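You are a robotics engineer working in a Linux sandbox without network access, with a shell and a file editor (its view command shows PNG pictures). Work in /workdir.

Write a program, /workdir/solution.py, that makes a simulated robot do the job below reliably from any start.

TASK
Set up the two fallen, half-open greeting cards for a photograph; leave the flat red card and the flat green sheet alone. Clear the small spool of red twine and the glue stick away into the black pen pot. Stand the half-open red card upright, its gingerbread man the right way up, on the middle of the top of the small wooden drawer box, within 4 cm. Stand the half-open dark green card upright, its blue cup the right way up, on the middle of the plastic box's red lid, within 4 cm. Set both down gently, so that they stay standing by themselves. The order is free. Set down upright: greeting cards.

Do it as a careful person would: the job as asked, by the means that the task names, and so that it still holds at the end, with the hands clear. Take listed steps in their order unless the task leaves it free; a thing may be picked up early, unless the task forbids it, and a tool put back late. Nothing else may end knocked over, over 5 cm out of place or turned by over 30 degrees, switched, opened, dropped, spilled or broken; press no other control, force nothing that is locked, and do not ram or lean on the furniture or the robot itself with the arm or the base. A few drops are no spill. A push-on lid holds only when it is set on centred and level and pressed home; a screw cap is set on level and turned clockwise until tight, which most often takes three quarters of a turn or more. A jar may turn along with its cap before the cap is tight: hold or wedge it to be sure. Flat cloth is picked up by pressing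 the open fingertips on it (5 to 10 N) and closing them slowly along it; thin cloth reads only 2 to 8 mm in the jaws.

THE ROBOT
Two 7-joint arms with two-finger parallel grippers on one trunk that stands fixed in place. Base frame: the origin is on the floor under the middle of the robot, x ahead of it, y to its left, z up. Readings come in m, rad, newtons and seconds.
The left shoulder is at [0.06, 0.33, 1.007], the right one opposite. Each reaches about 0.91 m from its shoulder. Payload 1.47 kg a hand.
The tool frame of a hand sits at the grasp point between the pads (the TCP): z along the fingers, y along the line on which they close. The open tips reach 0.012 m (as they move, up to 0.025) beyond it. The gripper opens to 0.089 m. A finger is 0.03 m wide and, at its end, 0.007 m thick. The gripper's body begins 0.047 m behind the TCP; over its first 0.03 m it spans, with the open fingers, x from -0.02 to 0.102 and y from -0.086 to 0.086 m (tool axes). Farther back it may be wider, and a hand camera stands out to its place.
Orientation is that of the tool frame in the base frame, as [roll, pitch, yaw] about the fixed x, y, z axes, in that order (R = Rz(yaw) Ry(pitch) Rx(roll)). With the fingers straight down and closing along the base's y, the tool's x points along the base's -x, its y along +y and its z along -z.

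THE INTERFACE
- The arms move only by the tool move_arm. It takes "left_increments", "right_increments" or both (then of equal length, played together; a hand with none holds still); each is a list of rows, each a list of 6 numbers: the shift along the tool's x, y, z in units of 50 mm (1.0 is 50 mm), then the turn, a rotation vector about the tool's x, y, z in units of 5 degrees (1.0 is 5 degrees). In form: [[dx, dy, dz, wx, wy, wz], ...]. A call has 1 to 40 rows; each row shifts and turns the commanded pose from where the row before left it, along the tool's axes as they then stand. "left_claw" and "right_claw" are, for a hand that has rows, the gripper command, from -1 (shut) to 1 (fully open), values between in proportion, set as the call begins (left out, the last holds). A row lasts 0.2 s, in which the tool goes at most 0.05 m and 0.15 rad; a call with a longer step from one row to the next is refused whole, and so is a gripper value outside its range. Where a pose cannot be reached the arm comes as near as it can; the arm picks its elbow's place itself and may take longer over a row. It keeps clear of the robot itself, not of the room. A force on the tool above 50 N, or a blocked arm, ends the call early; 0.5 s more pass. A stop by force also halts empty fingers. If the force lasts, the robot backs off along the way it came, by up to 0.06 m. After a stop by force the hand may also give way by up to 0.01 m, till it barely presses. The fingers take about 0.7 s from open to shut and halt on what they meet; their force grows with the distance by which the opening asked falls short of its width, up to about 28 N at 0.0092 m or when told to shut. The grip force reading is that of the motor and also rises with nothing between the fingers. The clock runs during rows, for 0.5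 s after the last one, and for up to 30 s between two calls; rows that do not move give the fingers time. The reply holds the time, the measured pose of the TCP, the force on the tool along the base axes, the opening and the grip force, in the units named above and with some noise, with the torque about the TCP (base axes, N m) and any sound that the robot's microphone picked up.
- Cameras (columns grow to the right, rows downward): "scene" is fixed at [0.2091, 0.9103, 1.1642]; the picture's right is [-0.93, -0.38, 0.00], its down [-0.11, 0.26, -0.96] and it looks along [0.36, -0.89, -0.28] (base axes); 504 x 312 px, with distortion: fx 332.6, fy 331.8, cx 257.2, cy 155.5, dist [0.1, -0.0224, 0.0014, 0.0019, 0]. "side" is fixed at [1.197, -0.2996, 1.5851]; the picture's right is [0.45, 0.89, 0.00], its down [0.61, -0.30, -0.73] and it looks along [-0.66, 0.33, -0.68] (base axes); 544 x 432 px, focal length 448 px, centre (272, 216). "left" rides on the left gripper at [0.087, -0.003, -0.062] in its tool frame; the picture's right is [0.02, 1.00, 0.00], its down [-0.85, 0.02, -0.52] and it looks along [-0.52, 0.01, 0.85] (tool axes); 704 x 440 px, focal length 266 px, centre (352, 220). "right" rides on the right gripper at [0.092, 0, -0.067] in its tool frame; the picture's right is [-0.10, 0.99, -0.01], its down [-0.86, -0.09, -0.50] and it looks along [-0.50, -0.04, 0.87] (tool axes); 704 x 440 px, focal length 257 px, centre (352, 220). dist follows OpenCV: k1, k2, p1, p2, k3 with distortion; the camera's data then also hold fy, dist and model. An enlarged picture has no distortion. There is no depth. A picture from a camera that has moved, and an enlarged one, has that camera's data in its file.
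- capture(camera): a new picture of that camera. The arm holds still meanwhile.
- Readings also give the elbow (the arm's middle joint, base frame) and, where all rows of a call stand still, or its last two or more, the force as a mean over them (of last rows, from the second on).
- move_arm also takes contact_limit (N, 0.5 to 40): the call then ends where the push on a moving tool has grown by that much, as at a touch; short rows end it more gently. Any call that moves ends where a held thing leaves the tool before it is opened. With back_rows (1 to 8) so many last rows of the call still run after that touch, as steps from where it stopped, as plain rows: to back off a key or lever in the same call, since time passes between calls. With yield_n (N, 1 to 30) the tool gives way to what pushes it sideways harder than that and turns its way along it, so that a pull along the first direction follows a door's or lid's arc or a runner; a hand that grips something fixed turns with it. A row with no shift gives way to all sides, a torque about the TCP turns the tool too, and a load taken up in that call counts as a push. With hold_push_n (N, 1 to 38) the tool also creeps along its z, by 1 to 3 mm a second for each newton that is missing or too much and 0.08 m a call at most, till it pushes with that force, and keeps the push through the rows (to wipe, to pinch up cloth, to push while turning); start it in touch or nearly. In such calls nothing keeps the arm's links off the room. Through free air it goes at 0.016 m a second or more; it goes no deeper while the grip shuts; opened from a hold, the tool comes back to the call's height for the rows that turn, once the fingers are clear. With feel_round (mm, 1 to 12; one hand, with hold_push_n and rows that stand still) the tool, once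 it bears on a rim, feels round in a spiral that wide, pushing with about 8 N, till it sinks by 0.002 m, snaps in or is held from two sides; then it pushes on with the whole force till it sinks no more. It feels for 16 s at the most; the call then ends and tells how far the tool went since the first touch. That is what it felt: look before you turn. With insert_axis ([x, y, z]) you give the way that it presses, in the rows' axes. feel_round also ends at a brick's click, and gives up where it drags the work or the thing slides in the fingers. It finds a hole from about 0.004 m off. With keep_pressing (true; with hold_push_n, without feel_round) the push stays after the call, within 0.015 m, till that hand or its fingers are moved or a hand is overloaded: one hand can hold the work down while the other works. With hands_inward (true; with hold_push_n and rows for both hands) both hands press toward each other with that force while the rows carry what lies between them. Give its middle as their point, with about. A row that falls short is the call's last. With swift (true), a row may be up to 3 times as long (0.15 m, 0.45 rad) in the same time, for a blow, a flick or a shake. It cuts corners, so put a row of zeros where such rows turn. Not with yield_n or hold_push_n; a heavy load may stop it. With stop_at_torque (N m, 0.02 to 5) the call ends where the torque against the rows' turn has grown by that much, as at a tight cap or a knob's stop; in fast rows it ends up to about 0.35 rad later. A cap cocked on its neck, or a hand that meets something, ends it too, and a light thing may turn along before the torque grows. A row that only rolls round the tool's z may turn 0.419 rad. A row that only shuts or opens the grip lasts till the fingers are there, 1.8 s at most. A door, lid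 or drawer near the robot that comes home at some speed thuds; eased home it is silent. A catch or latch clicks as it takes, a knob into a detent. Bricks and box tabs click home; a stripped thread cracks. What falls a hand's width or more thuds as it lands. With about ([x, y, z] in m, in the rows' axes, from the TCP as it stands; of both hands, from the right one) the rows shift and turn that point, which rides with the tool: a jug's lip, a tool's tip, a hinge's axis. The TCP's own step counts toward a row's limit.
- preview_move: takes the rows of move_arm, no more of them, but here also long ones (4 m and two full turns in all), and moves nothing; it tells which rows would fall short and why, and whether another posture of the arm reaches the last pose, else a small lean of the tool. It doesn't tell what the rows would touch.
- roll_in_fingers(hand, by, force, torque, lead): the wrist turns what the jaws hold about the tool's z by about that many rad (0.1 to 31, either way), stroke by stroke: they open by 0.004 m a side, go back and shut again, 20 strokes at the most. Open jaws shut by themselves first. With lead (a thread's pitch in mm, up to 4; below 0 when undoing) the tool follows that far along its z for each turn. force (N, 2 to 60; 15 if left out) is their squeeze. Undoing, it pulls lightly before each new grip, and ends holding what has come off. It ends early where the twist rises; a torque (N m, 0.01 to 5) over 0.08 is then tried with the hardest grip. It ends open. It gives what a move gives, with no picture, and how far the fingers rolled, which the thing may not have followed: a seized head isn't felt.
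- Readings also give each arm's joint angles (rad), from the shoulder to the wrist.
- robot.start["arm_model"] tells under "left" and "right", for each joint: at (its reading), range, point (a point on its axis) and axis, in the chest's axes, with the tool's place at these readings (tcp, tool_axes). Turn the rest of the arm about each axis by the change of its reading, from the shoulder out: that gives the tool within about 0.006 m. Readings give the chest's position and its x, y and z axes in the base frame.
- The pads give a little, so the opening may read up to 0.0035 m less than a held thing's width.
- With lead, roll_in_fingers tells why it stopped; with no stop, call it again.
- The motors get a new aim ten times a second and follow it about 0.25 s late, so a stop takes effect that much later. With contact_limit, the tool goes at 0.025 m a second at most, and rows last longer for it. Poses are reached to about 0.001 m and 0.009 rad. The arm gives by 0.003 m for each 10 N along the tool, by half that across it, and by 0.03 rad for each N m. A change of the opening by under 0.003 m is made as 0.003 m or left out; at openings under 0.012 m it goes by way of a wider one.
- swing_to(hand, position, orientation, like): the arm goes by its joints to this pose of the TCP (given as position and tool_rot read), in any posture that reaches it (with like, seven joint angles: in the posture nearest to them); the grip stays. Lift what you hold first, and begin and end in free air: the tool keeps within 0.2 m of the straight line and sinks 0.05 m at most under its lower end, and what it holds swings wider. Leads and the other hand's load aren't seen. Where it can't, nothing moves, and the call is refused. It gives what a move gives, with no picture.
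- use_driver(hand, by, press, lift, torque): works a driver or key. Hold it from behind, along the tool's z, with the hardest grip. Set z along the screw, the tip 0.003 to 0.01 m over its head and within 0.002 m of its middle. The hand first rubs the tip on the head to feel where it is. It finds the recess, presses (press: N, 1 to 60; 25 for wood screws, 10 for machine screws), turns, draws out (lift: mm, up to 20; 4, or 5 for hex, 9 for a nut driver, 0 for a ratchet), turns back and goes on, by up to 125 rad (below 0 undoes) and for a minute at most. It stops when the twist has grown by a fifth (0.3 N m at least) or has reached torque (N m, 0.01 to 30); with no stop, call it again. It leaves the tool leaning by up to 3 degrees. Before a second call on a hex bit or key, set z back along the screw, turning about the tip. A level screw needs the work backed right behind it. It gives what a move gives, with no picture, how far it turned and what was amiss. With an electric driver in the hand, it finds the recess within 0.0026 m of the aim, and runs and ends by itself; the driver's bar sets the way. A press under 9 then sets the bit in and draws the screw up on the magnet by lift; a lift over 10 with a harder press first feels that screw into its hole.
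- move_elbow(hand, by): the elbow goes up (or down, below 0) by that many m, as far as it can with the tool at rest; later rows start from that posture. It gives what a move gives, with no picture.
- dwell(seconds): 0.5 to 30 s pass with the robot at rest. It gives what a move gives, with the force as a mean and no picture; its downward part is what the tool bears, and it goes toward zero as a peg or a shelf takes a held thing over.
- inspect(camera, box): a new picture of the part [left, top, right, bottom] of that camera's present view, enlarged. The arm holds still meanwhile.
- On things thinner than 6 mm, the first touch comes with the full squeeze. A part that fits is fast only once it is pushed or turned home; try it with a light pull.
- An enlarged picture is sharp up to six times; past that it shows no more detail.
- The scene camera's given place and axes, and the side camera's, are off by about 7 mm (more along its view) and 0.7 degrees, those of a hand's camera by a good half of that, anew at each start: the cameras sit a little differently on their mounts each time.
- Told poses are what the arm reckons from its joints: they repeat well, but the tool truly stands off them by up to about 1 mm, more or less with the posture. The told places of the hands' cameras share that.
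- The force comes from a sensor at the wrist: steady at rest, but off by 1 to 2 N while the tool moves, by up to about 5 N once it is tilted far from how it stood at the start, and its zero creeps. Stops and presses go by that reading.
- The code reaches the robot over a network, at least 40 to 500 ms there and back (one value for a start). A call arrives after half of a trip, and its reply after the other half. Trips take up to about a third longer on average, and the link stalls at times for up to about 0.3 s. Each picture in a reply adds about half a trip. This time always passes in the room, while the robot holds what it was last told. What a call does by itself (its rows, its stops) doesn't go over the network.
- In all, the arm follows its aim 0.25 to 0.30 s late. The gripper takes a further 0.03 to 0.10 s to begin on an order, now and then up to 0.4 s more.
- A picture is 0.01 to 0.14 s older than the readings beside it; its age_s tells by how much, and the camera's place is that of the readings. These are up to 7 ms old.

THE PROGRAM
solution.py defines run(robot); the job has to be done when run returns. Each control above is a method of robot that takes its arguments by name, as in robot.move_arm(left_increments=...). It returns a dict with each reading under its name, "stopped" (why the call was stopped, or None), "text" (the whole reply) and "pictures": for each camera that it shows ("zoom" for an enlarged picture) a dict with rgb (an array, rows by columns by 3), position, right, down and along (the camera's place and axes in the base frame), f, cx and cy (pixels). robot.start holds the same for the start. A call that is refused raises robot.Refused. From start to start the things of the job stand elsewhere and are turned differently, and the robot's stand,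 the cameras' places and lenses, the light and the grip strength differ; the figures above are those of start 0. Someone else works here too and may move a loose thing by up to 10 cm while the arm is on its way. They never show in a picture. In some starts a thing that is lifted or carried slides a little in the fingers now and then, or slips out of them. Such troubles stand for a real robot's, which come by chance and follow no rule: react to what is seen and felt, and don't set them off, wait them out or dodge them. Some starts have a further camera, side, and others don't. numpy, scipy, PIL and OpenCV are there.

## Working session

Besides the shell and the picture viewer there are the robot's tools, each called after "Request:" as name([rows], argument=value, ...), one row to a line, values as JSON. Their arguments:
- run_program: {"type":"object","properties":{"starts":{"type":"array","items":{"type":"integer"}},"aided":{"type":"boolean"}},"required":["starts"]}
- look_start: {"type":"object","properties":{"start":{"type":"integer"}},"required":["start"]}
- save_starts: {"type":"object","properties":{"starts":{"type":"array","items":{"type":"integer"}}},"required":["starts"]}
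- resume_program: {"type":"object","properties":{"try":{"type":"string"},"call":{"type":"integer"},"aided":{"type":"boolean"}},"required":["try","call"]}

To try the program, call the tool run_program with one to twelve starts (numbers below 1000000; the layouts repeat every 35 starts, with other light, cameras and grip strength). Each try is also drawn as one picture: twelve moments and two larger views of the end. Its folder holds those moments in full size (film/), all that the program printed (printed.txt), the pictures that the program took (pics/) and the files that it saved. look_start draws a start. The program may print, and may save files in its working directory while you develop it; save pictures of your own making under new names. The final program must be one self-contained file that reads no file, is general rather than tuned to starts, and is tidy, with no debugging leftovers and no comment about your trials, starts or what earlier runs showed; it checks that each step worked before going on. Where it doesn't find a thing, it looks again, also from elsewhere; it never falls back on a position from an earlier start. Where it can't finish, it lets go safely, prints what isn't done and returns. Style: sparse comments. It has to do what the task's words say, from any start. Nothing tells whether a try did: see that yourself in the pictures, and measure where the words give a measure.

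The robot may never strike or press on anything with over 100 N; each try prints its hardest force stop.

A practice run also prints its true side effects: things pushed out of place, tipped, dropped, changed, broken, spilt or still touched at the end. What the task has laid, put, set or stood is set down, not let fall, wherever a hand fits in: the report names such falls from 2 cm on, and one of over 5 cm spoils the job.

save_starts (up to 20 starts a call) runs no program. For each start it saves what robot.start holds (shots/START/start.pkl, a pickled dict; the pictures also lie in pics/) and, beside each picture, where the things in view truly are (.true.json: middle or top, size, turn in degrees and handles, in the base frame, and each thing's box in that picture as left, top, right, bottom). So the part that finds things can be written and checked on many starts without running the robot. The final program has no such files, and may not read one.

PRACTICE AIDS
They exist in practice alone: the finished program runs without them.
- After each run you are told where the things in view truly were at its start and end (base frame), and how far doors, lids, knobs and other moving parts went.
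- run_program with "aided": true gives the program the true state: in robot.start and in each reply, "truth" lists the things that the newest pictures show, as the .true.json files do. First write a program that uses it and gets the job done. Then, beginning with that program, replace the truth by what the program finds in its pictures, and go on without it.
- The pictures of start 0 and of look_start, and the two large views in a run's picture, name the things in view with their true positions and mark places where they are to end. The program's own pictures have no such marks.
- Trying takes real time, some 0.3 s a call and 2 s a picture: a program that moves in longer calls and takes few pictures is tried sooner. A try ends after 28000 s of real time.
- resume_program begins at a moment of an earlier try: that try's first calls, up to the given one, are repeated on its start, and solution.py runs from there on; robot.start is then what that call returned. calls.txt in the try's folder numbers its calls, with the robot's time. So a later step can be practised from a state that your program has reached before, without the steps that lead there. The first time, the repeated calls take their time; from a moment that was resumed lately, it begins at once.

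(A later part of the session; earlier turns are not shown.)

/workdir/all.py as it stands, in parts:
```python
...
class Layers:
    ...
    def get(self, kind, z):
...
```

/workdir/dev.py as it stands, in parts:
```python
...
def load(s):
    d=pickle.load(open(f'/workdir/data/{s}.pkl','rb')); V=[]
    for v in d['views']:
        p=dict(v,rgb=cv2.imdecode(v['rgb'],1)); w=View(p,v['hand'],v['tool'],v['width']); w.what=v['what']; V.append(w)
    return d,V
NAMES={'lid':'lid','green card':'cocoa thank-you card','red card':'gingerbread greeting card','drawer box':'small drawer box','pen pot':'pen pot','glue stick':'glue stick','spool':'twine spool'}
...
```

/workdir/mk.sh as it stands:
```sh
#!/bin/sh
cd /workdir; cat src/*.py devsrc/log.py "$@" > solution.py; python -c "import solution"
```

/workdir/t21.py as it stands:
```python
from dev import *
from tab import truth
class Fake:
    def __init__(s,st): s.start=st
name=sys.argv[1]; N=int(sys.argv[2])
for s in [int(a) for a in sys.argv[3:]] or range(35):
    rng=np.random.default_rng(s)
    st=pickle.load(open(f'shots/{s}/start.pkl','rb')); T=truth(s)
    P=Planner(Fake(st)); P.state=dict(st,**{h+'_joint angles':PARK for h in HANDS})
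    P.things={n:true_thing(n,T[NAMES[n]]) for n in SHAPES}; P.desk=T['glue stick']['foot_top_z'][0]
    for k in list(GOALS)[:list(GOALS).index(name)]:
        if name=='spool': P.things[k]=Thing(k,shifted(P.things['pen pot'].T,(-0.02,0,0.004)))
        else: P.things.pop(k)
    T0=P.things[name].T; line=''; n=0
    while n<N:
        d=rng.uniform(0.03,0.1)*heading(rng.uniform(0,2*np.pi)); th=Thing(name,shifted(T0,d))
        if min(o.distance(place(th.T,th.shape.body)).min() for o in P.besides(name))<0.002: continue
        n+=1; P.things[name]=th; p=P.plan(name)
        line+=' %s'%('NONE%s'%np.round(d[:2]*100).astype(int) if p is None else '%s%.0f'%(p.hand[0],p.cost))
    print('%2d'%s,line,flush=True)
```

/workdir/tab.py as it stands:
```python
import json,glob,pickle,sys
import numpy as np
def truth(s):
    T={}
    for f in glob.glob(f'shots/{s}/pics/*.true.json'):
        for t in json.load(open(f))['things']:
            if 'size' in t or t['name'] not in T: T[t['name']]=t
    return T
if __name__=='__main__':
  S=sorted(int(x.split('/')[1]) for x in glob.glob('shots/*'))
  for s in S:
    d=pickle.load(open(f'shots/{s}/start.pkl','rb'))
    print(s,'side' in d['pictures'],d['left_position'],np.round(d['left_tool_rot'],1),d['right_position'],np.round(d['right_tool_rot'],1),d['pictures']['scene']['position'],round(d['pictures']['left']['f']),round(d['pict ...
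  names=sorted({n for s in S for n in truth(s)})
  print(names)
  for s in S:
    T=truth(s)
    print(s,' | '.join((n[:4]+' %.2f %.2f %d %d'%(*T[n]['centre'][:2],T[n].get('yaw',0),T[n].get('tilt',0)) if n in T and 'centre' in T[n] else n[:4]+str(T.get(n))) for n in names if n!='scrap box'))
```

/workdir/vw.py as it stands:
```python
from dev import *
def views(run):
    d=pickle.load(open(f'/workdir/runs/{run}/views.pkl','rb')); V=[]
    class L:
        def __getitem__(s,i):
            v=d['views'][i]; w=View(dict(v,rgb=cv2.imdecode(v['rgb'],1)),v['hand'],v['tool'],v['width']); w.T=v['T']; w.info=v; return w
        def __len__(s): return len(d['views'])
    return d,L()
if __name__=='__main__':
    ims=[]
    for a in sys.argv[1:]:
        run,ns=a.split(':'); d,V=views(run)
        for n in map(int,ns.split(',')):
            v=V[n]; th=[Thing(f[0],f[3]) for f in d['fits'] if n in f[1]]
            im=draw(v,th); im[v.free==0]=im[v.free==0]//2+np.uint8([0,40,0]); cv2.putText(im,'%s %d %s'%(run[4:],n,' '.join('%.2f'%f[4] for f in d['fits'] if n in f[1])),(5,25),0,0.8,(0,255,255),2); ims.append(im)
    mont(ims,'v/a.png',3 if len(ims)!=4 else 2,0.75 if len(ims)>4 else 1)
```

```bash
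cd /workdir && cat > t26.py <<'E'
# what the disturbances were
from vw import *
for f in sorted(glob.glob('runs/%s_*/views.pkl'%sys.argv[1])):
    d=pickle.load(open(f,'rb')); last={}; moved=set()
    for n,v in enumerate(d['views']):
        moved|={NAMES[k] for k in v['held']}
        for k,t in v['truth'].items():
            if 'centre' not in t: continue
            if k in last and k not in moved and np.linalg.norm(np.subtract(t['centre'],last[k]['centre']))>0.012:
                print(f[5:-10],n,k,np.round(np.subtract(t['centre'],last[k]['centre'])*1e3),'yaw',t['yaw']-last[k]['yaw'])
            last[k]=t
E
timeout 200 python t26.py '02[2-9]'; (timeout 350 python t21.py "red card" 8 $(seq 0 2 34) > /tmp/a.txt &  timeout 350 python t21.py "red card" 8 $(seq 1 2 34) > /tmp/b.txt; wait); cat /tmp/a.txt /tmp/b.txt
```

```text
022_start10 8 ink pad lid [ 0.  0. 18.] yaw 0.0
022_start10 10 ink pad lid [  0.   0. -18.] yaw 0.0
022_start10 13 ink pad [ 0.  0. 19.] yaw 0.0
022_start10 14 ink pad [  0.   0. -19.] yaw 0.0
022_start10 17 ink pad [ 0.  0. 19.] yaw 0.0
022_start10 18 ink pad [  0.   0. -19.] yaw 0.0
022_start10 19 ink pad lid [ 0.  0. 18.] yaw 0.0
022_start10 19 ink pad [ 0.  0. 19.] yaw 0.0
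022_start10 20 ink pad [312. 710. -12.] yaw 4.0
022_start10 23 ink pad lid [269. 831. -18.] yaw 17.0
022_start10 35 gingerbread greeting card [-24. -46.   0.] yaw -1.0
022_start10 47 ink pad lid [-269. -831.    0.] yaw -17.0
022_start10 47 ink pad [-312. -710.   -7.] yaw -4.0
022_start10 49 ink pad [ 0.  0. 19.] yaw 0.0
022_start10 55 ink pad [  0.   0. -19.] yaw 0.0
022_start10 58 ink pad [ 0.  0. 19.] yaw 0.0
022_start10 63 ink pad [  0.   0. -19.] yaw 0.0
022_start10 64 ink pad lid [ 0.  0. 18.] yaw 0.0
022_start10 64 ink pad [ 0.  0. 19.] yaw 0.0
022_start10 65 ink pad lid [  0.   0. -18.] yaw 0.0
022_start10 65 ink pad [  0.   0. -19.] yaw 0.0
022_start10 83 ink pad lid [ 0.  0. 18.] yaw 0.0
022_start10 85 ink pad lid [  0.   0. -18.] yaw 0.0
022_start14 8 ink pad lid [ 0.  0. 19.] yaw 0.0
022_start14 8 ink pad [ 0.  0. 18.] yaw 0.0
022_start14 10 ink pad lid [  0.   0. -19.] yaw 0.0
022_start14 10 ink pad [  0.   0. -18.] yaw 0.0
022_start14 13 ink pad [ 0.  0. 18.] yaw 0.0
022_start14 14 ink pad [  0.   0. -18.] yaw 0.0
022_start14 17 ink pad [ 0.  0. 18.] yaw 0.0
022_start14 18 ink pad [  0.   0. -18.] yaw 0.0
022_start14 19 ink pad lid [ 0.  0. 19.] yaw 0.0
022_start14 19 ink pad [ 0.  0. 18.] yaw 0.0
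022_start14 20 ink pad [264. 730. -12.] yaw 3.0
022_start14 20 ink pad lid [213. 848. -19.] yaw 17.0
022_start14 25 ink pad lid [-213. -848.   19.] yaw -17.0
022_start14 25 ink pad [-264. -730.   12.] yaw -3.0
022_start14 42 ink pad lid [  0.   0. -19.] yaw 0.0
022_start14 42 ink pad [  0.   0. -18.] yaw 0.0
022_start14 45 ink pad lid [ 0.  0. 19.] yaw 0.0
022_start14 45 ink pad [ 0.  0. 18.] yaw 0.0
022_start14 46 ink pad [264. 730. -12.] yaw 3.0
022_start14 47 ink pad lid [  0.   0. -19.] yaw 0.0
022_start14 47 ink pad [-264. -730.   -6.] yaw -3.0
022_start14 50 ink pad [ 0.  0. 18.] yaw 0.0
022_start14 51 ink pad lid [ 0.  0. 19.] yaw 0.0
022_start14 55 ink pad lid [  0.   0. -19.] yaw 0.0
022_start14 55 ink pad [  0.   0. -18.] yaw 0.0
022_start14 75 ink pad lid [ 0.  0. 19.] yaw 0.0
022_start14 75 ink pad [ 0.  0. 18.] yaw 0.0
022_start14 77 ink pad lid [  0.   0. -19.] yaw 0.0
022_start14 77 ink pad [  0.   0. -18.] yaw 0.0
022_start17 8 ink pad lid [ 0.  0. 19.] yaw -1.0
022_start17 10 ink pad lid [  0.   0. -19.] yaw 1.0
022_start17 13 ink pad [ 0.  0. 19.] yaw -1.0
022_start17 14 ink pad [  0.   0. -19.] yaw 1.0
022_start17 17 ink pad [ 0.  0. 19.] yaw -1.0
022_start17 18 ink pad [  0.   0. -19.] yaw 1.0
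022_start17 19 ink pad lid [ 0.  0. 19.] yaw -1.0
022_start17 19 ink pad [ 0.  0. 19.] yaw -1.0
022_start17 20 ink pad [286. 721. -12.] yaw 4.0
022_start17 20 ink pad lid [239. 841. -19.] yaw 17.0
022_start17 25 ink pad lid [-239. -841.   19.] yaw -17.0
022_start17 25 ink pad [-286. -721.   12.] yaw -4.0
022_start17 30 ink pad [286. 721. -12.] yaw 4.0
022_start17 50 ink pad lid [239. 841. -19.] yaw 17.0
022_start17 51 ink pad lid [-239. -841.   19.] yaw -17.0
022_start17 51 ink pad [-286. -721.   12.] yaw -4.0
022_start17 58 ink pad [286. 721. -12.] yaw 4.0
022_start17 58 ink pad lid [239. 841. -19.] yaw 17.0
022_start17 60 ink pad lid [-239. -841.    0.] yaw -16.0
022_start17 60 ink pad [-286. -721.   -7.] yaw -3.0
022_start17 63 ink pad [ 0.  0. 19.] yaw -1.0
022_start17 68 ink pad [  0.   0. -19.] yaw 1.0
022_start17 88 ink pad lid [ 0.  0. 19.] yaw -1.0
022_start17 90 ink pad lid [  0.   0. -19.] yaw 1.0
022_start23 8 ink pad lid [ 0.  0. 19.] yaw 0.0
022_start23 8 ink pad [ 0.  0. 19.] yaw 0.0
022_start23 10 ink pad lid [  0.   0. -19.] yaw 0.0
022_start23 10 ink pad [  0.   0. -19.] yaw 0.0
022_start23 13 ink pad lid [ 0.  0. 19.] yaw 0.0
022_start23 13 ink pad [ 0.  0. 19.] yaw 0.0
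022_start23 14 ink pad lid [  0.   0. -19.] yaw 0.0
022_start23 14 ink pad [  0.   0. -19.] yaw 0.0
022_start23 17 ink pad [ 0.  0. 19.] yaw 0.0
022_start23 18 ink pad lid [ 0.  0. 19.] yaw 0.0
022_start23 20 ink pad [251. 734. -12.] yaw 3.0
022_start23 24 ink pad [-251. -734.   12.] yaw -3.0
022_start23 25 ink pad [251. 734. -12.] yaw 3.0
022_start23 42 ink pad lid [  0.   0. -19.] yaw 0.0
022_start23 42 ink pad [-251. -734.   -7.] yaw -3.0
022_start23 45 ink pad lid [ 0.  0. 19.] yaw 0.0
022_start23 45 ink pad [ 0.  0. 19.] yaw 0.0
022_start23 50 ink pad lid [  0.   0. -19.] yaw 0.0
022_start23 50 ink pad [  0.   0. -19.] yaw 0.0
022_start23 56 ink pad [ 0.  0. 19.] yaw 0.0
022_start23 58 ink pad [  0.   0. -19.] yaw 0.0
022_start23 70 ink pad lid [ 0.  0. 19.] yaw 0.0
022_start23 70 ink pad [ 0.  0. 19.] yaw 0.0
022_start23 72 ink pad lid [  0.   0. -19.] yaw 0.0
022_start23 72 ink pad [  0.   0. -19.] yaw 0.0
022_start26 11 ink pad lid [ 0.  0. 19.] yaw 0.0
022_start26 11 ink pad [ 0.  0. 19.] yaw 0.0
022_start26 12 ink pad lid [  0.   0. -19.] yaw 0.0
022_start26 12 ink pad [  0.   0. -19.] yaw 0.0
022_start26 13 ink pad lid [ 0.  0. 19.] yaw 0.0
022_start26 13 ink pad [ 0.  0. 19.] yaw 0.0
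022_start26 14 ink pad lid [  0.   0. -19.] yaw 0.0
022_start26 14 ink pad [  0.   0. -19.] yaw 0.0
022_start26 16 ink pad [372. 681.   7.] yaw 4.0
022_start26 17 ink pad [-372. -681.   12.] yaw -4.0
022_start26 18 ink pad [  0.   0. -19.] yaw 0.0
022_start26 20 ink pad [372. 681.   7.] yaw 4.0
022_start26 20 ink pad lid [339. 805.   0.] yaw 17.0
022_start26 25 ink pad lid [-339. -805.   19.] yaw -17.0
022_start26 25 ink pad [-372. -681.   12.] yaw -4.0
022_start26 28 ink pad lid [339. 805. -19.] yaw 17.0
022_start26 33 ink pad [372. 681. -12.] yaw 4.0
022_start26 43 ink pad lid [-339. -805.   19.] yaw -17.0
022_start26 43 ink pad [-372. -681.   12.] yaw -4.0
022_start26 51 ink pad lid [  0.   0. -19.] yaw 0.0
022_start26 53 ink pad [  0.   0. -19.] yaw 0.0
022_start26 57 ink pad [ 0.  0. 19.] yaw 0.0
022_start26 59 ink pad [  0.   0. -19.] yaw 0.0
022_start26 74 ink pad lid [ 0.  0. 19.] yaw 0.0
022_start26 74 ink pad [ 0.  0. 19.] yaw 0.0
022_start28 13 ink pad lid [ 0.  0. 19.] yaw 0.0
022_start28 13 ink pad [ 0.  0. 18.] yaw 0.0
022_start28 14 ink pad lid [  0.   0. -19.] yaw 0.0
022_start28 14 ink pad [  0.   0. -18.] yaw 0.0
022_start28 16 ink pad [307. 712.   6.] yaw 3.0
022_start28 17 ink pad [-307. -712.   12.] yaw -3.0
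022_start28 18 ink pad [  0.   0. -18.] yaw 0.0
022_start28 20 ink pad [307. 712.   6.] yaw 3.0
022_start28 20 ink pad lid [263. 833.   0.] yaw 16.0
022_start28 47 ink pad lid [-263. -833.    0.] yaw -16.0
022_start28 47 ink pad [-307. -712.   12.] yaw -3.0
022_start28 48 ink pad [  0.   0. -18.] yaw 0.0
022_start28 49 ink pad lid [ 0.  0. 19.] yaw 0.0
022_start28 49 ink pad [ 0.  0. 18.] yaw 0.0
022_start28 55 ink pad lid [  0.   0. -19.] yaw 0.0
022_start28 55 ink pad [  0.   0. -18.] yaw 0.0
022_start31 13 ink pad lid [ 0.  0. 19.] yaw 0.0
022_start31 14 ink pad lid [  0.   0. -19.] yaw 0.0
022_start31 16 ink pad [329. 702.   7.] yaw 3.0
022_start31 17 ink pad [-329. -702.   12.] yaw -3.0
022_start31 18 ink pad [  0.   0. -19.] yaw 0.0
022_start31 21 ink pad [ 0.  0. 19.] yaw 0.0
022_start31 22 ink pad [  0.   0. -19.] yaw 0.0
022_start31 24 ink pad [329. 702.   7.] yaw 3.0
022_start31 24 ink pad lid [289. 824.   0.] yaw 17.0
022_start31 29 ink pad lid [-289. -824.   19.] yaw -17.0
022_start31 30 ink pad lid [289. 824. -19.] yaw 17.0
022_start31 55 ink pad lid [-289. -824.    0.] yaw -17.0
022_start31 55 ink pad [-329. -702.   12.] yaw -3.0
022_start31 72 ink pad [329. 702. -12.] yaw 3.0
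022_start31 73 ink pad lid [ 0.  0. 19.] yaw 0.0
022_start31 86 ink pad lid [289. 824. -19.] yaw 17.0
022_start31 88 ink pad lid [-289. -824.    0.] yaw -17.0
022_start31 88 ink pad [-329. -702.   -7.] yaw -3.0
022_start31 91 ink pad [ 0.  0. 19.] yaw 0.0
022_start31 92 ink pad lid [ 0.  0. 19.] yaw 0.0
022_start31 96 ink pad lid [  0.   0. -19.] yaw 0.0
022_start31 96 ink pad [  0.   0. -19.] yaw 0.0
022_start31 102 ink pad [ 0.  0. 19.] yaw 0.0
022_start31 106 ink pad [  0.   0. -19.] yaw 0.0
022_start33 13 ink pad lid [ 0.  0. 19.] yaw 0.0
022_start33 13 ink pad [ 0.  0. 19.] yaw 0.0
022_start33 14 ink pad lid [  0.   0. -19.] yaw 0.0
022_start33 14 ink pad [  0.   0. -19.] yaw 0.0
022_start33 16 ink pad [372. 681.   7.] yaw 3.0
022_start33 17 ink pad lid [ 0.  0. 19.] yaw 0.0
022_start33 17 ink pad [-372. -681.   12.] yaw -3.0
022_start33 18 ink pad lid [  0.   0. -19.] yaw 0.0
022_start33 18 ink pad [  0.   0. -19.] yaw 0.0
022_start33 20 ink pad [372. 681.   7.] yaw 3.0
022_start33 24 ink pad lid [339. 806.   0.] yaw 16.0
022_start33 25 ink pad lid [-339. -806.   19.] yaw -16.0
022_start33 25 ink pad [-372. -681.   12.] yaw -3.0
022_start33 40 ink pad [372. 681. -12.] yaw 3.0
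022_start33 44 ink pad lid [339. 806. -19.] yaw 16.0
022_start33 50 ink pad lid [-339. -806.   19.] yaw -16.0
022_start33 50 ink pad [-372. -681.   12.] yaw -3.0
022_start33 51 ink pad lid [  0.   0. -19.] yaw 0.0
022_start33 52 ink pad lid [ 0.  0. 19.] yaw 0.0
022_start33 58 ink pad lid [  0.   0. -19.] yaw 0.0
022_start33 58 ink pad [  0.   0. -19.] yaw 0.0
022_start33 61 cocoa thank-you card [  8. -91.   0.] yaw 0.0
022_start33 72 ink pad [ 0.  0. 19.] yaw 0.0
022_start33 75 ink pad [  0.   0. -19.] yaw 0.0
023_start11 7 ink pad [-249. -734.   -7.] yaw -4.0
023_start11 8 ink pad lid [ 0.  0. 19.] yaw 0.0
023_start11 10 ink pad lid [  0.   0. -19.] yaw 0.0
023_start11 13 ink pad lid [ 0.  0. 19.] yaw 0.0
023_start11 13 ink pad [ 0.  0. 19.] yaw 0.0
023_start11 14 ink pad lid [  0.   0. -19.] yaw 0.0
023_start11 14 ink pad [  0.   0. -19.] yaw 0.0
023_start11 17 ink pad [ 0.  0. 19.] yaw 0.0
023_start11 18 ink pad lid [ 0.  0. 19.] yaw 0.0
023_start11 20 ink pad [249. 734. -12.] yaw 4.0
023_start11 20 ink pad lid [196. 851. -19.] yaw 17.0
023_start11 25 ink pad lid [-196. -851.   19.] yaw -17.0
023_start11 25 ink pad [-249. -734.   12.] yaw -4.0
023_start11 27 ink pad lid [196. 851. -19.] yaw 17.0
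023_start11 30 ink pad [249. 734. -12.] yaw 4.0
023_start11 46 gingerbread greeting card [-33.  40.   0.] yaw 0.0
023_start11 58 ink pad lid [-196. -851.    0.] yaw -17.0
023_start11 58 ink pad [-249. -734.   12.] yaw -4.0
023_start11 64 ink pad [249. 734. -12.] yaw 4.0
023_start11 64 ink pad lid [196. 851.   0.] yaw 17.0
023_start11 65 ink pad lid [-196. -851.   19.] yaw -17.0
023_start11 65 ink pad [-249. -734.   12.] yaw -4.0
023_start11 66 ink pad lid [  0.   0. -19.] yaw 0.0
023_start11 67 ink pad [  0.   0. -19.] yaw 0.0
023_start11 68 ink pad lid [ 0.  0. 19.] yaw 0.0
023_start11 74 ink pad lid [  0.   0. -19.] yaw 0.0
023_start11 81 ink pad lid [-1. -1. 19.] yaw 0.0
023_start11 81 ink pad [-1. -1. 19.] yaw 0.0
023_start11 82 ink pad lid [  1.   1. -19.] yaw 0.0
023_start11 82 ink pad [  1.   1. -19.] yaw 0.0
023_start11 83 ink pad [-1. -1. 19.] yaw 0.0
023_start11 84 ink pad [  1.   1. -19.] yaw 0.0
023_start11 101 ink pad lid [-1. -1. 19.] yaw 0.0
023_start11 106 ink pad lid [  1.   1. -19.] yaw 0.0
023_start11 115 ink pad lid [-1. -1. 19.] yaw 0.0
023_start11 115 ink pad [-1. -1. 19.] yaw 0.0
023_start11 119 ink pad lid [  1.   1. -19.] yaw 0.0
023_start11 119 ink pad [  1.   1. -19.] yaw 0.0
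023_start11 125 ink pad [249. 734.   7.] yaw 4.0
023_start11 131 ink pad [-249. -734.   -7.] yaw -4.0
023_start11 132 ink pad lid [-1. -1. 19.] yaw 0.0
023_start11 134 ink pad lid [  1.   1. -19.] yaw 0.0
023_start12 8 ink pad lid [ 0.  0. 19.] yaw 0.0
023_start12 8 ink pad [ 0.  0. 19.] yaw 0.0
023_start12 10 ink pad lid [  0.   0. -19.] yaw 0.0
023_start12 10 ink pad [  0.   0. -19.] yaw 0.0
023_start12 13 ink pad lid [ 0.  0. 19.] yaw 0.0
023_start12 13 ink pad [ 0.  0. 19.] yaw 0.0
023_start12 14 ink pad lid [  0.   0. -19.] yaw 0.0
023_start12 14 ink pad [  0.   0. -19.] yaw 0.0
023_start12 17 ink pad lid [ 0.  0. 19.] yaw 0.0
023_start12 17 ink pad [ 0.  0. 19.] yaw 0.0
023_start12 18 ink pad lid [  0.   0. -19.] yaw 0.0
023_start12 18 ink pad [  0.   0. -19.] yaw 0.0
023_start12 19 ink pad lid [ 0.  0. 19.] yaw 0.0
023_start12 19 ink pad [ 0.  0. 19.] yaw 0.0
023_start12 20 ink pad [257. 732. -12.] yaw 3.0
023_start12 20 ink pad lid [205. 849. -19.] yaw 16.0
023_start12 25 ink pad lid [-205. -849.   19.] yaw -16.0
023_start12 25 ink pad [-257. -732.   12.] yaw -3.0
023_start12 26 ink pad lid [205. 849. -19.] yaw 16.0
023_start12 26 ink pad [257. 732. -12.] yaw 3.0
023_start12 52 ink pad lid [-205. -849.   19.] yaw -16.0
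023_start12 52 ink pad [-257. -732.   12.] yaw -3.0
023_start12 53 ink pad lid [  0.   0. -19.] yaw 0.0
023_start12 54 ink pad lid [ 0.  0. 19.] yaw 0.0
023_start12 57 ink pad lid [  0.   0. -19.] yaw 0.0
023_start12 63 ink pad [  0.   0. -19.] yaw 0.0
023_start12 66 ink pad [ 0.  0. 19.] yaw 0.0
023_start12 67 ink pad lid [ 0.  0. 19.] yaw 0.0
023_start12 71 ink pad lid [  0.   0. -19.] yaw 0.0
023_start12 71 ink pad [  0.   0. -19.] yaw 0.0
023_start12 74 cocoa thank-you card [ 32. -62.   0.] yaw -1.0
023_start12 93 ink pad lid [ 0.  0. 19.] yaw 0.0
023_start12 98 ink pad lid [  0.   0. -19.] yaw 0.0
023_start12 99 ink pad lid [ 0.  0. 19.] yaw 0.0
023_start12 101 ink pad lid [  0.   0. -19.] yaw 0.0
023_start12 107 ink pad [257. 732.   7.] yaw 3.0
023_start12 107 ink pad lid [205. 849.   0.] yaw 16.0
023_start12 117 ink pad lid [-205. -849.   19.] yaw -16.0
023_start12 136 ink pad lid [205. 849. -19.] yaw 16.0
023_start12 145 ink pad lid [-205. -849.   19.] yaw -16.0
023_start12 145 ink pad [-257. -732.   12.] yaw -3.0
023_start12 150 ink pad lid [  0.   0. -19.] yaw 0.0
023_start12 150 ink pad [  0.   0. -19.] yaw 0.0
023_start12 153 ink pad lid [ 0.  0. 19.] yaw 0.0
023_start12 153 ink pad [ 0.  0. 19.] yaw 0.0
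023_start12 154 ink pad lid [  0.   0. -19.] yaw 0.0
023_start12 154 ink pad [  0.   0. -19.] yaw 0.0
023_start12 179 ink pad lid [ 0.  0. 19.] yaw 0.0
023_start12 179 ink pad [ 0.  0. 19.] yaw 0.0
023_start12 181 ink pad lid [  0.   0. -19.] yaw 0.0
023_start12 181 ink pad [  0.   0. -19.] yaw 0.0
023_start17 8 ink pad lid [ 0.  0. 19.] yaw -1.0
023_start17 10 ink pad lid [  0.   0. -19.] yaw 1.0
023_start17 13 ink pad [ 0.  0. 19.] yaw -1.0
023_start17 14 ink pad [  0.   0. -19.] yaw 1.0
023_start17 17 ink pad [ 0.  0. 19.] yaw -1.0
023_start17 18 ink pad [  0.   0. -19.] yaw 1.0
023_start17 19 ink pad lid [ 0.  0. 19.] yaw -1.0
023_start17 19 ink pad [ 0.  0. 19.] yaw -1.0
023_start17 20 ink pad [286. 721. -12.] yaw 4.0
023_start17 20 ink pad lid [239. 841. -19.] yaw 17.0
023_start17 25 ink pad lid [-239. -841.   19.] yaw -17.0
023_start17 25 ink pad [-286. -721.   12.] yaw -4.0
023_start17 31 ink pad lid [239. 841. -19.] yaw 17.0
023_start17 31 ink pad [286. 721. -12.] yaw 4.0
023_start17 53 ink pad lid [-239. -841.    0.] yaw -16.0
023_start17 53 ink pad [-286. -721.   -7.] yaw -3.0
023_start17 56 ink pad [ 0.  0. 19.] yaw -1.0
< truncated lines 301-402 >
...ink pad lid [ 0.  0. 19.] yaw 0.0
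024_start37 77 ink pad lid [  0.   0. -19.] yaw 0.0
024_start39 8 ink pad lid [ 0.  0. 19.] yaw 0.0
024_start39 8 ink pad [ 0.  0. 19.] yaw 0.0
024_start39 10 ink pad lid [  0.   0. -19.] yaw 0.0
024_start39 10 ink pad [  0.   0. -19.] yaw 0.0
024_start39 13 ink pad lid [ 0.  0. 19.] yaw 0.0
024_start39 13 ink pad [ 0.  0. 19.] yaw 0.0
024_start39 14 ink pad lid [  0.   0. -19.] yaw 0.0
024_start39 14 ink pad [  0.   0. -19.] yaw 0.0
024_start39 17 ink pad [ 0.  0. 19.] yaw 0.0
024_start39 18 ink pad [  0.   0. -19.] yaw 0.0
024_start39 19 ink pad lid [ 0.  0. 19.] yaw 0.0
024_start39 19 ink pad [ 0.  0. 19.] yaw 0.0
024_start39 20 ink pad [268. 728. -12.] yaw 3.0
024_start39 20 ink pad lid [218. 846. -19.] yaw 16.0
024_start39 25 ink pad lid [-218. -846.   19.] yaw -16.0
024_start39 25 ink pad [-268. -728.   12.] yaw -3.0
024_start39 32 ink pad [268. 728. -12.] yaw 3.0
024_start39 33 ink pad lid [218. 846. -19.] yaw 16.0
024_start39 35 gingerbread greeting card [-50.  -6.   0.] yaw 0.0
024_start39 47 ink pad lid [-218. -846.    0.] yaw -16.0
024_start39 47 ink pad [-268. -728.   12.] yaw -3.0
024_start39 51 ink pad lid [ 0.  0. 19.] yaw 0.0
024_start39 55 ink pad lid [  0.   0. -19.] yaw 0.0
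024_start39 55 ink pad [  0.   0. -19.] yaw 0.0
024_start39 69 ink pad [ 0.  0. 19.] yaw 0.0
024_start39 70 ink pad lid [ 0.  0. 19.] yaw 0.0
024_start39 72 jingle bell [ 23. -32.   0.] yaw 20.0
024_start39 74 ink pad lid [  0.   0. -19.] yaw 0.0
024_start39 74 ink pad [  0.   0. -19.] yaw 0.0
024_start39 83 ink pad lid [ 0.  0. 19.] yaw 0.0
024_start39 83 ink pad [ 0.  0. 19.] yaw 0.0
024_start39 85 ink pad lid [  0.   0. -19.] yaw 0.0
024_start39 85 ink pad [  0.   0. -19.] yaw 0.0
024_start46 7 ink pad [-249. -734.   -7.] yaw -4.0
024_start46 8 ink pad lid [ 0.  0. 19.] yaw 0.0
024_start46 10 ink pad lid [  0.   0. -19.] yaw 0.0
024_start46 13 ink pad lid [ 0.  0. 19.] yaw 0.0
024_start46 13 ink pad [ 0.  0. 19.] yaw 0.0
024_start46 14 ink pad lid [  0.   0. -19.] yaw 0.0
024_start46 14 ink pad [  0.   0. -19.] yaw 0.0
024_start46 17 ink pad [ 0.  0. 19.] yaw 0.0
024_start46 18 ink pad lid [ 0.  0. 19.] yaw 0.0
024_start46 20 ink pad [249. 734. -12.] yaw 4.0
024_start46 20 ink pad lid [196. 851. -19.] yaw 17.0
024_start46 28 ink pad lid [-196. -851.   19.] yaw -17.0
024_start46 28 ink pad [-249. -734.   12.] yaw -4.0
024_start46 29 ink pad [249. 734. -12.] yaw 4.0
024_start46 31 ink pad lid [196. 851. -19.] yaw 17.0
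024_start46 46 ink pad lid [-196. -851.    0.] yaw -17.0
024_start46 46 ink pad [-249. -734.   12.] yaw -4.0
024_start46 47 ink pad [  0.   0. -19.] yaw 0.0
024_start46 48 ink pad lid [ 0.  0. 19.] yaw 0.0
024_start46 48 ink pad [ 0.  0. 19.] yaw 0.0
024_start46 54 ink pad lid [  0.   0. -19.] yaw 0.0
024_start46 54 ink pad [  0.   0. -19.] yaw 0.0
024_start46 67 ink pad [249. 734.   7.] yaw 4.0
024_start46 73 ink pad [-249. -734.   -7.] yaw -4.0
024_start46 74 ink pad lid [ 0.  0. 19.] yaw 0.0
024_start46 76 ink pad lid [  0.   0. -19.] yaw 0.0
024_start47 8 ink pad lid [ 0.  0. 19.] yaw 0.0
024_start47 8 ink pad [ 0.  0. 19.] yaw 0.0
024_start47 10 ink pad lid [  0.   0. -19.] yaw 0.0
024_start47 10 ink pad [  0.   0. -19.] yaw 0.0
024_start47 13 ink pad lid [ 0.  0. 19.] yaw 0.0
024_start47 13 ink pad [ 0.  0. 19.] yaw 0.0
024_start47 14 ink pad lid [  0.   0. -19.] yaw 0.0
024_start47 14 ink pad [  0.   0. -19.] yaw 0.0
024_start47 16 ink pad [257. 732.   7.] yaw 3.0
024_start47 17 ink pad [-257. -732.   12.] yaw -3.0
024_start47 18 ink pad [  0.   0. -19.] yaw 0.0
024_start47 19 ink pad lid [ 0.  0. 19.] yaw 0.0
024_start47 19 ink pad [ 0.  0. 19.] yaw 0.0
024_start47 20 ink pad [257. 732. -12.] yaw 3.0
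024_start47 20 ink pad lid [205. 849. -19.] yaw 16.0
024_start47 25 ink pad lid [-205. -849.   19.] yaw -16.0
024_start47 25 ink pad [-257. -732.   12.] yaw -3.0
024_start47 26 ink pad lid [205. 849. -19.] yaw 16.0
024_start47 26 ink pad [257. 732. -12.] yaw 3.0
024_start47 42 ink pad lid [-205. -849.   19.] yaw -16.0
024_start47 42 ink pad [-257. -732.   12.] yaw -3.0
024_start47 43 ink pad lid [  0.   0. -19.] yaw 0.0
024_start47 44 ink pad lid [ 0.  0. 19.] yaw 0.0
024_start47 50 ink pad lid [  0.   0. -19.] yaw 0.0
024_start47 50 ink pad [  0.   0. -19.] yaw 0.0
024_start47 51 ink pad lid [ 0.  0. 19.] yaw 0.0
024_start47 52 ink pad lid [  0.   0. -19.] yaw 0.0
024_start47 56 ink pad [ 0.  0. 19.] yaw 0.0
024_start47 60 ink pad [  0.   0. -19.] yaw 0.0
024_start47 70 ink pad lid [ 0.  0. 19.] yaw 0.0
024_start47 70 ink pad [ 0.  0. 19.] yaw 0.0
024_start47 72 ink pad lid [  0.   0. -19.] yaw 0.0
024_start47 72 ink pad [  0.   0. -19.] yaw 0.0
024_start50 8 ink pad lid [ 0.  0. 19.] yaw 0.0
024_start50 10 ink pad lid [  0.   0. -19.] yaw 0.0
024_start50 13 ink pad lid [ 0.  0. 19.] yaw 0.0
024_start50 13 ink pad [ 0.  0. 19.] yaw 0.0
024_start50 14 ink pad lid [  0.   0. -19.] yaw 0.0
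024_start50 14 ink pad [  0.   0. -19.] yaw 0.0
024_start50 17 ink pad [ 0.  0. 19.] yaw 0.0
024_start50 18 ink pad [  0.   0. -19.] yaw 0.0
024_start50 19 ink pad lid [ 0.  0. 19.] yaw 0.0
024_start50 19 ink pad [ 0.  0. 19.] yaw 0.0
024_start50 20 ink pad [231. 741. -12.] yaw 3.0
024_start50 20 ink pad lid [175. 856. -19.] yaw 16.0
024_start50 25 ink pad lid [-175. -856.   19.] yaw -16.0
024_start50 25 ink pad [-231. -741.   12.] yaw -3.0
024_start50 26 ink pad [231. 741. -12.] yaw 3.0
024_start50 26 ink pad lid [175. 856. -19.] yaw 16.0
024_start50 42 ink pad lid [-175. -856.    0.] yaw -16.0
024_start50 42 ink pad [-231. -741.   12.] yaw -3.0
024_start50 43 ink pad [  0.   0. -19.] yaw 0.0
024_start50 44 ink pad lid [ 0.  0. 19.] yaw 0.0
024_start50 44 ink pad [ 0.  0. 19.] yaw 0.0
024_start50 50 ink pad lid [  0.   0. -19.] yaw 0.0
024_start50 50 ink pad [  0.   0. -19.] yaw 0.0
024_start50 70 ink pad lid [ 0.  0. 19.] yaw 0.0
024_start50 72 ink pad lid [  0.   0. -19.] yaw 0.0
024_start51 8 ink pad lid [ 0.  0. 19.] yaw 0.0
024_start51 10 ink pad lid [  0.   0. -19.] yaw 0.0
024_start51 13 ink pad [ 0.  0. 19.] yaw 0.0
024_start51 14 ink pad [  0.   0. -19.] yaw 0.0
024_start51 17 ink pad [ 0.  0. 19.] yaw 0.0
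024_start51 18 ink pad [  0.   0. -19.] yaw 0.0
024_start51 19 ink pad lid [ 0.  0. 19.] yaw 0.0
024_start51 19 ink pad [ 0.  0. 19.] yaw 0.0
024_start51 20 ink pad [289. 720. -13.] yaw 3.0
024_start51 23 ink pad lid [243. 839. -18.] yaw 17.0
024_start51 25 ink pad lid [-243. -839.   18.] yaw -17.0
024_start51 25 ink pad [-289. -720.   13.] yaw -3.0
024_start51 26 ink pad [289. 720. -13.] yaw 3.0
024_start51 42 ink pad lid [  0.   0. -19.] yaw 0.0
024_start51 42 ink pad [-289. -720.   -6.] yaw -3.0
024_start51 44 ink pad [289. 720.   6.] yaw 3.0
024_start51 45 ink pad [-289. -720.   13.] yaw -3.0
024_start51 46 ink pad [  0.   0. -19.] yaw 0.0
024_start51 49 ink pad [ 0.  0. 19.] yaw 0.0
024_start51 50 ink pad lid [ 0.  0. 19.] yaw 0.0
024_start51 54 ink pad lid [  0.   0. -19.] yaw 0.0
024_start51 54 ink pad [  0.   0. -19.] yaw 0.0
024_start51 60 ink pad [ 0.  0. 19.] yaw 0.0
024_start51 64 ink pad [  0.   0. -19.] yaw 0.0
024_start51 74 ink pad lid [ 0.  0. 19.] yaw 0.0
024_start51 76 ink pad lid [  0.   0. -19.] yaw 0.0
024_start53 7 ink pad lid [  0.   0. -18.] yaw 0.0
024_start53 7 ink pad [  0.   0. -19.] yaw 0.0
024_start53 8 ink pad lid [ 0.  0. 18.] yaw 0.0
024_start53 8 ink pad [ 0.  0. 19.] yaw 0.0
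024_start53 10 ink pad lid [  0.   0. -18.] yaw 0.0
024_start53 10 ink pad [  0.   0. -19.] yaw 0.0
024_start53 13 ink pad lid [ 0.  0. 18.] yaw 0.0
024_start53 13 ink pad [ 0.  0. 19.] yaw 0.0
024_start53 14 ink pad lid [  0.   0. -18.] yaw 0.0
024_start53 14 ink pad [  0.   0. -19.] yaw 0.0
024_start53 17 ink pad [ 0.  0. 19.] yaw 0.0
024_start53 18 ink pad [  0.   0. -19.] yaw 0.0
024_start53 19 ink pad lid [ 0.  0. 18.] yaw 0.0
024_start53 19 ink pad [ 0.  0. 19.] yaw 0.0
024_start53 20 ink pad [249. 735. -13.] yaw 4.0
024_start53 20 ink pad lid [196. 852. -18.] yaw 17.0
024_start53 25 ink pad lid [-196. -852.   18.] yaw -17.0
024_start53 25 ink pad [-249. -735.   13.] yaw -4.0
024_start53 26 ink pad lid [196. 852. -18.] yaw 17.0
024_start53 27 ink pad [249. 735. -13.] yaw 4.0
024_start53 42 ink pad lid [-196. -852.    0.] yaw -17.0
024_start53 42 ink pad [-249. -735.   13.] yaw -4.0
024_start53 43 ink pad [  0.   0. -19.] yaw 0.0
024_start53 44 ink pad lid [ 0.  0. 18.] yaw 0.0
024_start53 44 ink pad [ 0.  0. 19.] yaw 0.0
024_start53 50 ink pad lid [  0.   0. -18.] yaw 0.0
024_start53 50 ink pad [  0.   0. -19.] yaw 0.0
024_start53 56 ink pad [ 0.  0. 19.] yaw 0.0
024_start53 60 ink pad [  0.   0. -19.] yaw 0.0
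024_start53 61 ink pad lid [ 0.  0. 18.] yaw 0.0
024_start53 61 ink pad [ 0.  0. 19.] yaw 0.0
024_start53 69 ink pad lid [  0.   0. -18.] yaw 0.0
024_start53 69 ink pad [  0.   0. -19.] yaw 0.0
024_start53 70 ink pad lid [ 0.  0. 18.] yaw 0.0
024_start53 70 ink pad [ 0.  0. 19.] yaw 0.0
024_start53 72 ink pad lid [  0.   0. -18.] yaw 0.0
024_start53 72 ink pad [  0.   0. -19.] yaw 0.0
024_start55 8 ink pad lid [ 0.  0. 19.] yaw 0.0
024_start55 8 ink pad [ 0.  0. 19.] yaw 0.0
024_start55 10 ink pad lid [  0.   0. -19.] yaw 0.0
024_start55 10 ink pad [  0.   0. -19.] yaw 0.0
024_start55 11 ink pad lid [ 0.  0. 19.] yaw 0.0
024_start55 11 ink pad [ 0.  0. 19.] yaw 0.0
024_start55 12 ink pad lid [  0.   0. -19.] yaw 0.0
024_start55 12 ink pad [  0.   0. -19.] yaw 0.0
024_start55 13 ink pad [ 0.  0. 19.] yaw 0.0
024_start55 14 ink pad [  0.   0. -19.] yaw 0.0
024_start55 17 ink pad [ 0.  0. 19.] yaw 0.0
024_start55 18 ink pad [  0.   0. -19.] yaw 0.0
024_start55 19 ink pad lid [ 0.  0. 19.] yaw 0.0
024_start55 19 ink pad [ 0.  0. 19.] yaw 0.0
024_start55 20 ink pad [211. 747. -12.] yaw 4.0
024_start55 20 ink pad lid [152. 861. -19.] yaw 17.0
024_start55 52 ink pad lid [-152. -861.    0.] yaw -17.0
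024_start55 52 ink pad [-211. -747.   -7.] yaw -4.0
024_start55 55 ink pad [ 0.  0. 19.] yaw 0.0
024_start55 56 ink pad lid [ 0.  0. 19.] yaw 0.0
024_start55 60 ink pad lid [  0.   0. -19.] yaw 0.0
024_start55 60 ink pad [  0.   0. -19.] yaw 0.0
024_start55 80 ink pad lid [ 0.  0. 19.] yaw 0.0
024_start55 80 ink pad [ 0.  0. 19.] yaw 0.0
024_start55 82 ink pad lid [  0.   0. -19.] yaw 0.0
024_start55 82 ink pad [  0.   0. -19.] yaw 0.0
024_start55 83 ink pad lid [ 0.  0. 19.] yaw 0.0
024_start55 83 ink pad [ 0.  0. 19.] yaw 0.0
024_start56 13 ink pad [ 0.  0. 19.] yaw 0.0
024_start56 14 ink pad [  0.   0. -19.] yaw 0.0
024_start56 17 ink pad [ 0.  0. 19.] yaw 0.0
024_start56 18 ink pad [  0.   0. -19.] yaw 0.0
024_start56 19 ink pad lid [ 0.  0. 19.] yaw 0.0
024_start56 19 ink pad [ 0.  0. 19.] yaw 0.0
024_start56 21 ink pad lid [  0.   0. -19.] yaw 0.0
024_start56 22 ink pad [  0.   0. -19.] yaw 0.0
024_start56 23 ink pad lid [ 0.  0. 19.] yaw 0.0
024_start56 23 ink pad [ 0.  0. 19.] yaw 0.0
024_start56 24 ink pad [287. 721. -12.] yaw 4.0
024_start56 24 ink pad lid [239. 840. -19.] yaw 17.0
024_start56 29 ink pad lid [-239. -840.   19.] yaw -17.0
024_start56 30 ink pad lid [239. 840. -19.] yaw 17.0
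024_start56 47 ink pad lid [-239. -840.    0.] yaw -17.0
024_start56 47 ink pad [-287. -721.   12.] yaw -4.0
024_start56 48 ink pad [  0.   0. -19.] yaw 0.0
024_start56 49 ink pad lid [ 0.  0. 19.] yaw 0.0
024_start56 49 ink pad [ 0.  0. 19.] yaw 0.0
024_start56 51 ink pad lid [  0.   0. -19.] yaw 0.0
024_start56 53 ink pad [  0.   0. -19.] yaw 0.0
024_start56 55 ink pad lid [ 0.  0. 19.] yaw 0.0
024_start56 55 ink pad [ 0.  0. 19.] yaw 0.0
024_start56 60 ink pad lid [  0.   0. -19.] yaw 0.0
024_start56 60 ink pad [  0.   0. -19.] yaw 0.0
024_start57 8 ink pad lid [ 0.  0. 19.] yaw 0.0
024_start57 8 ink pad [ 0.  0. 18.] yaw 0.0
024_start57 10 ink pad lid [  0.   0. -19.] yaw 0.0
024_start57 10 ink pad [  0.   0. -18.] yaw 0.0
024_start57 13 ink pad [ 0.  0. 18.] yaw 0.0
024_start57 14 ink pad [  0.   0. -18.] yaw 0.0
024_start57 17 ink pad [ 0.  0. 18.] yaw 0.0
024_start57 18 ink pad [  0.   0. -18.] yaw 0.0
024_start57 19 ink pad lid [ 0.  0. 19.] yaw 0.0
024_start57 19 ink pad [ 0.  0. 18.] yaw 0.0
024_start57 20 ink pad [267. 729. -12.] yaw 3.0
024_start57 20 ink pad lid [216. 847. -19.] yaw 17.0
024_start57 25 ink pad lid [-216. -847.   19.] yaw -17.0
024_start57 26 ink pad lid [216. 847. -19.] yaw 17.0
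024_start57 42 ink pad lid [-216. -847.    0.] yaw -17.0
024_start57 42 ink pad [-267. -729.   -6.] yaw -3.0
024_start57 45 ink pad [ 0.  0. 18.] yaw 0.0
024_start57 46 ink pad lid [ 0.  0. 19.] yaw 0.0
024_start57 50 ink pad lid [  0.   0. -19.] yaw 0.0
024_start57 50 ink pad [  0.   0. -18.] yaw 0.0
024_start57 53 cocoa thank-you card [ 23. -88.   0.] yaw -3.0
024_start57 79 ink pad lid [ 0.  0. 19.] yaw 0.0
024_start57 79 ink pad [ 0.  0. 18.] yaw 0.0
024_start57 81 ink pad lid [  0.   0. -19.] yaw 0.0
024_start57 81 ink pad [  0.   0. -18.] yaw 0.0
024_start66 13 ink pad lid [ 0.  0. 19.] yaw 0.0
024_start66 14 ink pad lid [  0.   0. -19.] yaw 0.0
024_start66 16 ink pad [329. 702.   7.] yaw 3.0
024_start66 17 ink pad [-329. -702.   12.] yaw -3.0
024_start66 18 ink pad [  0.   0. -19.] yaw 0.0
024_start66 20 ink pad [329. 702.   7.] yaw 3.0
024_start66 20 ink pad lid [289. 824.   0.] yaw 17.0
024_start66 25 ink pad lid [-289. -824.   19.] yaw -17.0
024_start66 26 ink pad lid [289. 824. -19.] yaw 17.0
024_start66 35 gingerbread greeting card [-36. -42.   0.] yaw 0.0
024_start66 47 ink pad lid [-289. -824.    0.] yaw -17.0
024_start66 47 ink pad [-329. -702.   -7.] yaw -3.0
024_start66 48 ink pad [329. 702.   7.] yaw 3.0
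024_start66 49 ink pad [-329. -702.   12.] yaw -3.0
024_start66 51 ink pad [329. 702. -12.] yaw 3.0
024_start66 53 ink pad lid [ 0.  0. 19.] yaw 0.0
024_start66 53 ink pad [-329. -702.   12.] yaw -3.0
024_start66 55 ink pad lid [  0.   0. -19.] yaw 0.0
024_start66 55 ink pad [  0.   0. -19.] yaw 0.0
024_start66 59 ink pad lid [ 0.  0. 19.] yaw 0.0
024_start66 63 ink pad lid [  0.   0. -19.] yaw 0.0
024_start66 69 ink pad [ 0.  0. 19.] yaw 0.0
024_start66 73 ink pad [  0.   0. -19.] yaw 0.0
 0  r1 r4 l7 l7 r3 r1 r1 r3
 2  r1 l3 l6 r1 r2 r1 r1 r2
 4  r1 r3 r1 r1 r1 r1 r1 r1
 6  r1 r1 r1 l3 r3 l7 r2 r1
 8  r7 r1 r1 r1 r1 r2 r1 r1
10  r2 l3 r4 r8 r1 r7 r1 r1
12  l7 r3 r2 l4 r1 r2 r1 r3
14  r1 r1 r1 l4 r1 r1 r1 l8
16  r1 r2 l7 r2 l8 l3 r1 r1
18  l7 r1 r1 l5 l6 r1 r1 l7
20  r1 r1 l6 r3 r1 r1 l6 r2
22  r2 r1 r7 r1 l4 r1 r3 l3
24  r1 r1 r1 r3 r1 r5 r1 r1
26  r1 r5 r1 r2 r2 r1 r1 r2
28  r5 r1 r6 l4 r1 r1 l7 r1
30  r3 r4 r7 r2 r3 r5 r3 r7
32  r1 r1 l7 r1 r1 r1 l3 r1
34  r2 r1 r7 r1 r1 l3 r1 r1
 1  r8 r2 r1 r6 r1 r2 r3 r6
 3  r3 r1 r1 l3 l3 r1 r1 l8
 5  l3 l2 l8 l4 l4 l1 l8 l3
 7  r1 l8 r1 r2 r1 r1 l7 r4
 9  r1 r2 r5 r8 r6 r1 r3 r1
11  r1 l7 r3 r2 r1 r1 r1 r2
13  r1 l7 r6 r5 l10 r1 r1 r3
15  l7 r3 r1 r3 r1 r9 r1 r1
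17  r2 r1 r1 r1 r6 r1 l7 r5
19  l9 r7 r1 r9 r1 r1 r1 r1
21  r1 l3 l7 r3 r1 r1 r2 r1
23  r1 r3 r2 r1 r1 r1 r1 r1
25  l7 r1 r2 r2 r1 r1 l3 r1
27  r1 r1 r3 r7 r2 r1 r1 r1
29  r1 r1 l6 r1 r2 r1 r2 r1
31  l5 r1 r6 r3 r1 l8 r1 l6
33  r1 r1 r1 r1 r1 l2 r1 r2
```

```bash
cd /workdir && sed -i "s/if 'centre' not in t: continue/if 'centre' not in t or 'ink pad' in k: continue/" t26.py && python - <<'E' | cut -c1-400 | head -30
import pickle,json,glob,collections
d=pickle.load(open('runs/024_start39/views.pkl','rb'))
print([(n,v['truth']['jingle bell']['centre']) for n,v in enumerate(d['views']) if 'jingle bell' in v['truth']])
for f in glob.glob('shots/4/pics/*.true.json')+glob.glob('shots/4/*.true.json'):
    j=json.load(open(f)); j=j if isinstance(j,list) else j.get('things',j)
    print(f,[(t['name'],t.get('centre')) for t in j if 'bell' in t['name']])
E
timeout 200 python t26.py '024' | head -20
```

```text
[(70, [0.772, -0.082, 0.84]), (72, [0.795, -0.114, 0.84])]
shots/4/pics/000_side.true.json []
shots/4/pics/000_scene.true.json []
shots/4/pics/000_right.true.json []
shots/4/pics/000_left.true.json []
024_start39 35 gingerbread greeting card [-50.  -6.   0.] yaw 0.0
024_start39 72 jingle bell [ 23. -32.   0.] yaw 20.0
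024_start57 53 cocoa thank-you card [ 23. -88.   0.] yaw -3.0
024_start66 35 gingerbread greeting card [-36. -42.   0.] yaw 0.0
```

```bash
cd /workdir && rm -f runs/02[0-3]_*/pics/* && ./mk.sh devsrc/drop.py
```

```text
(no output)
```

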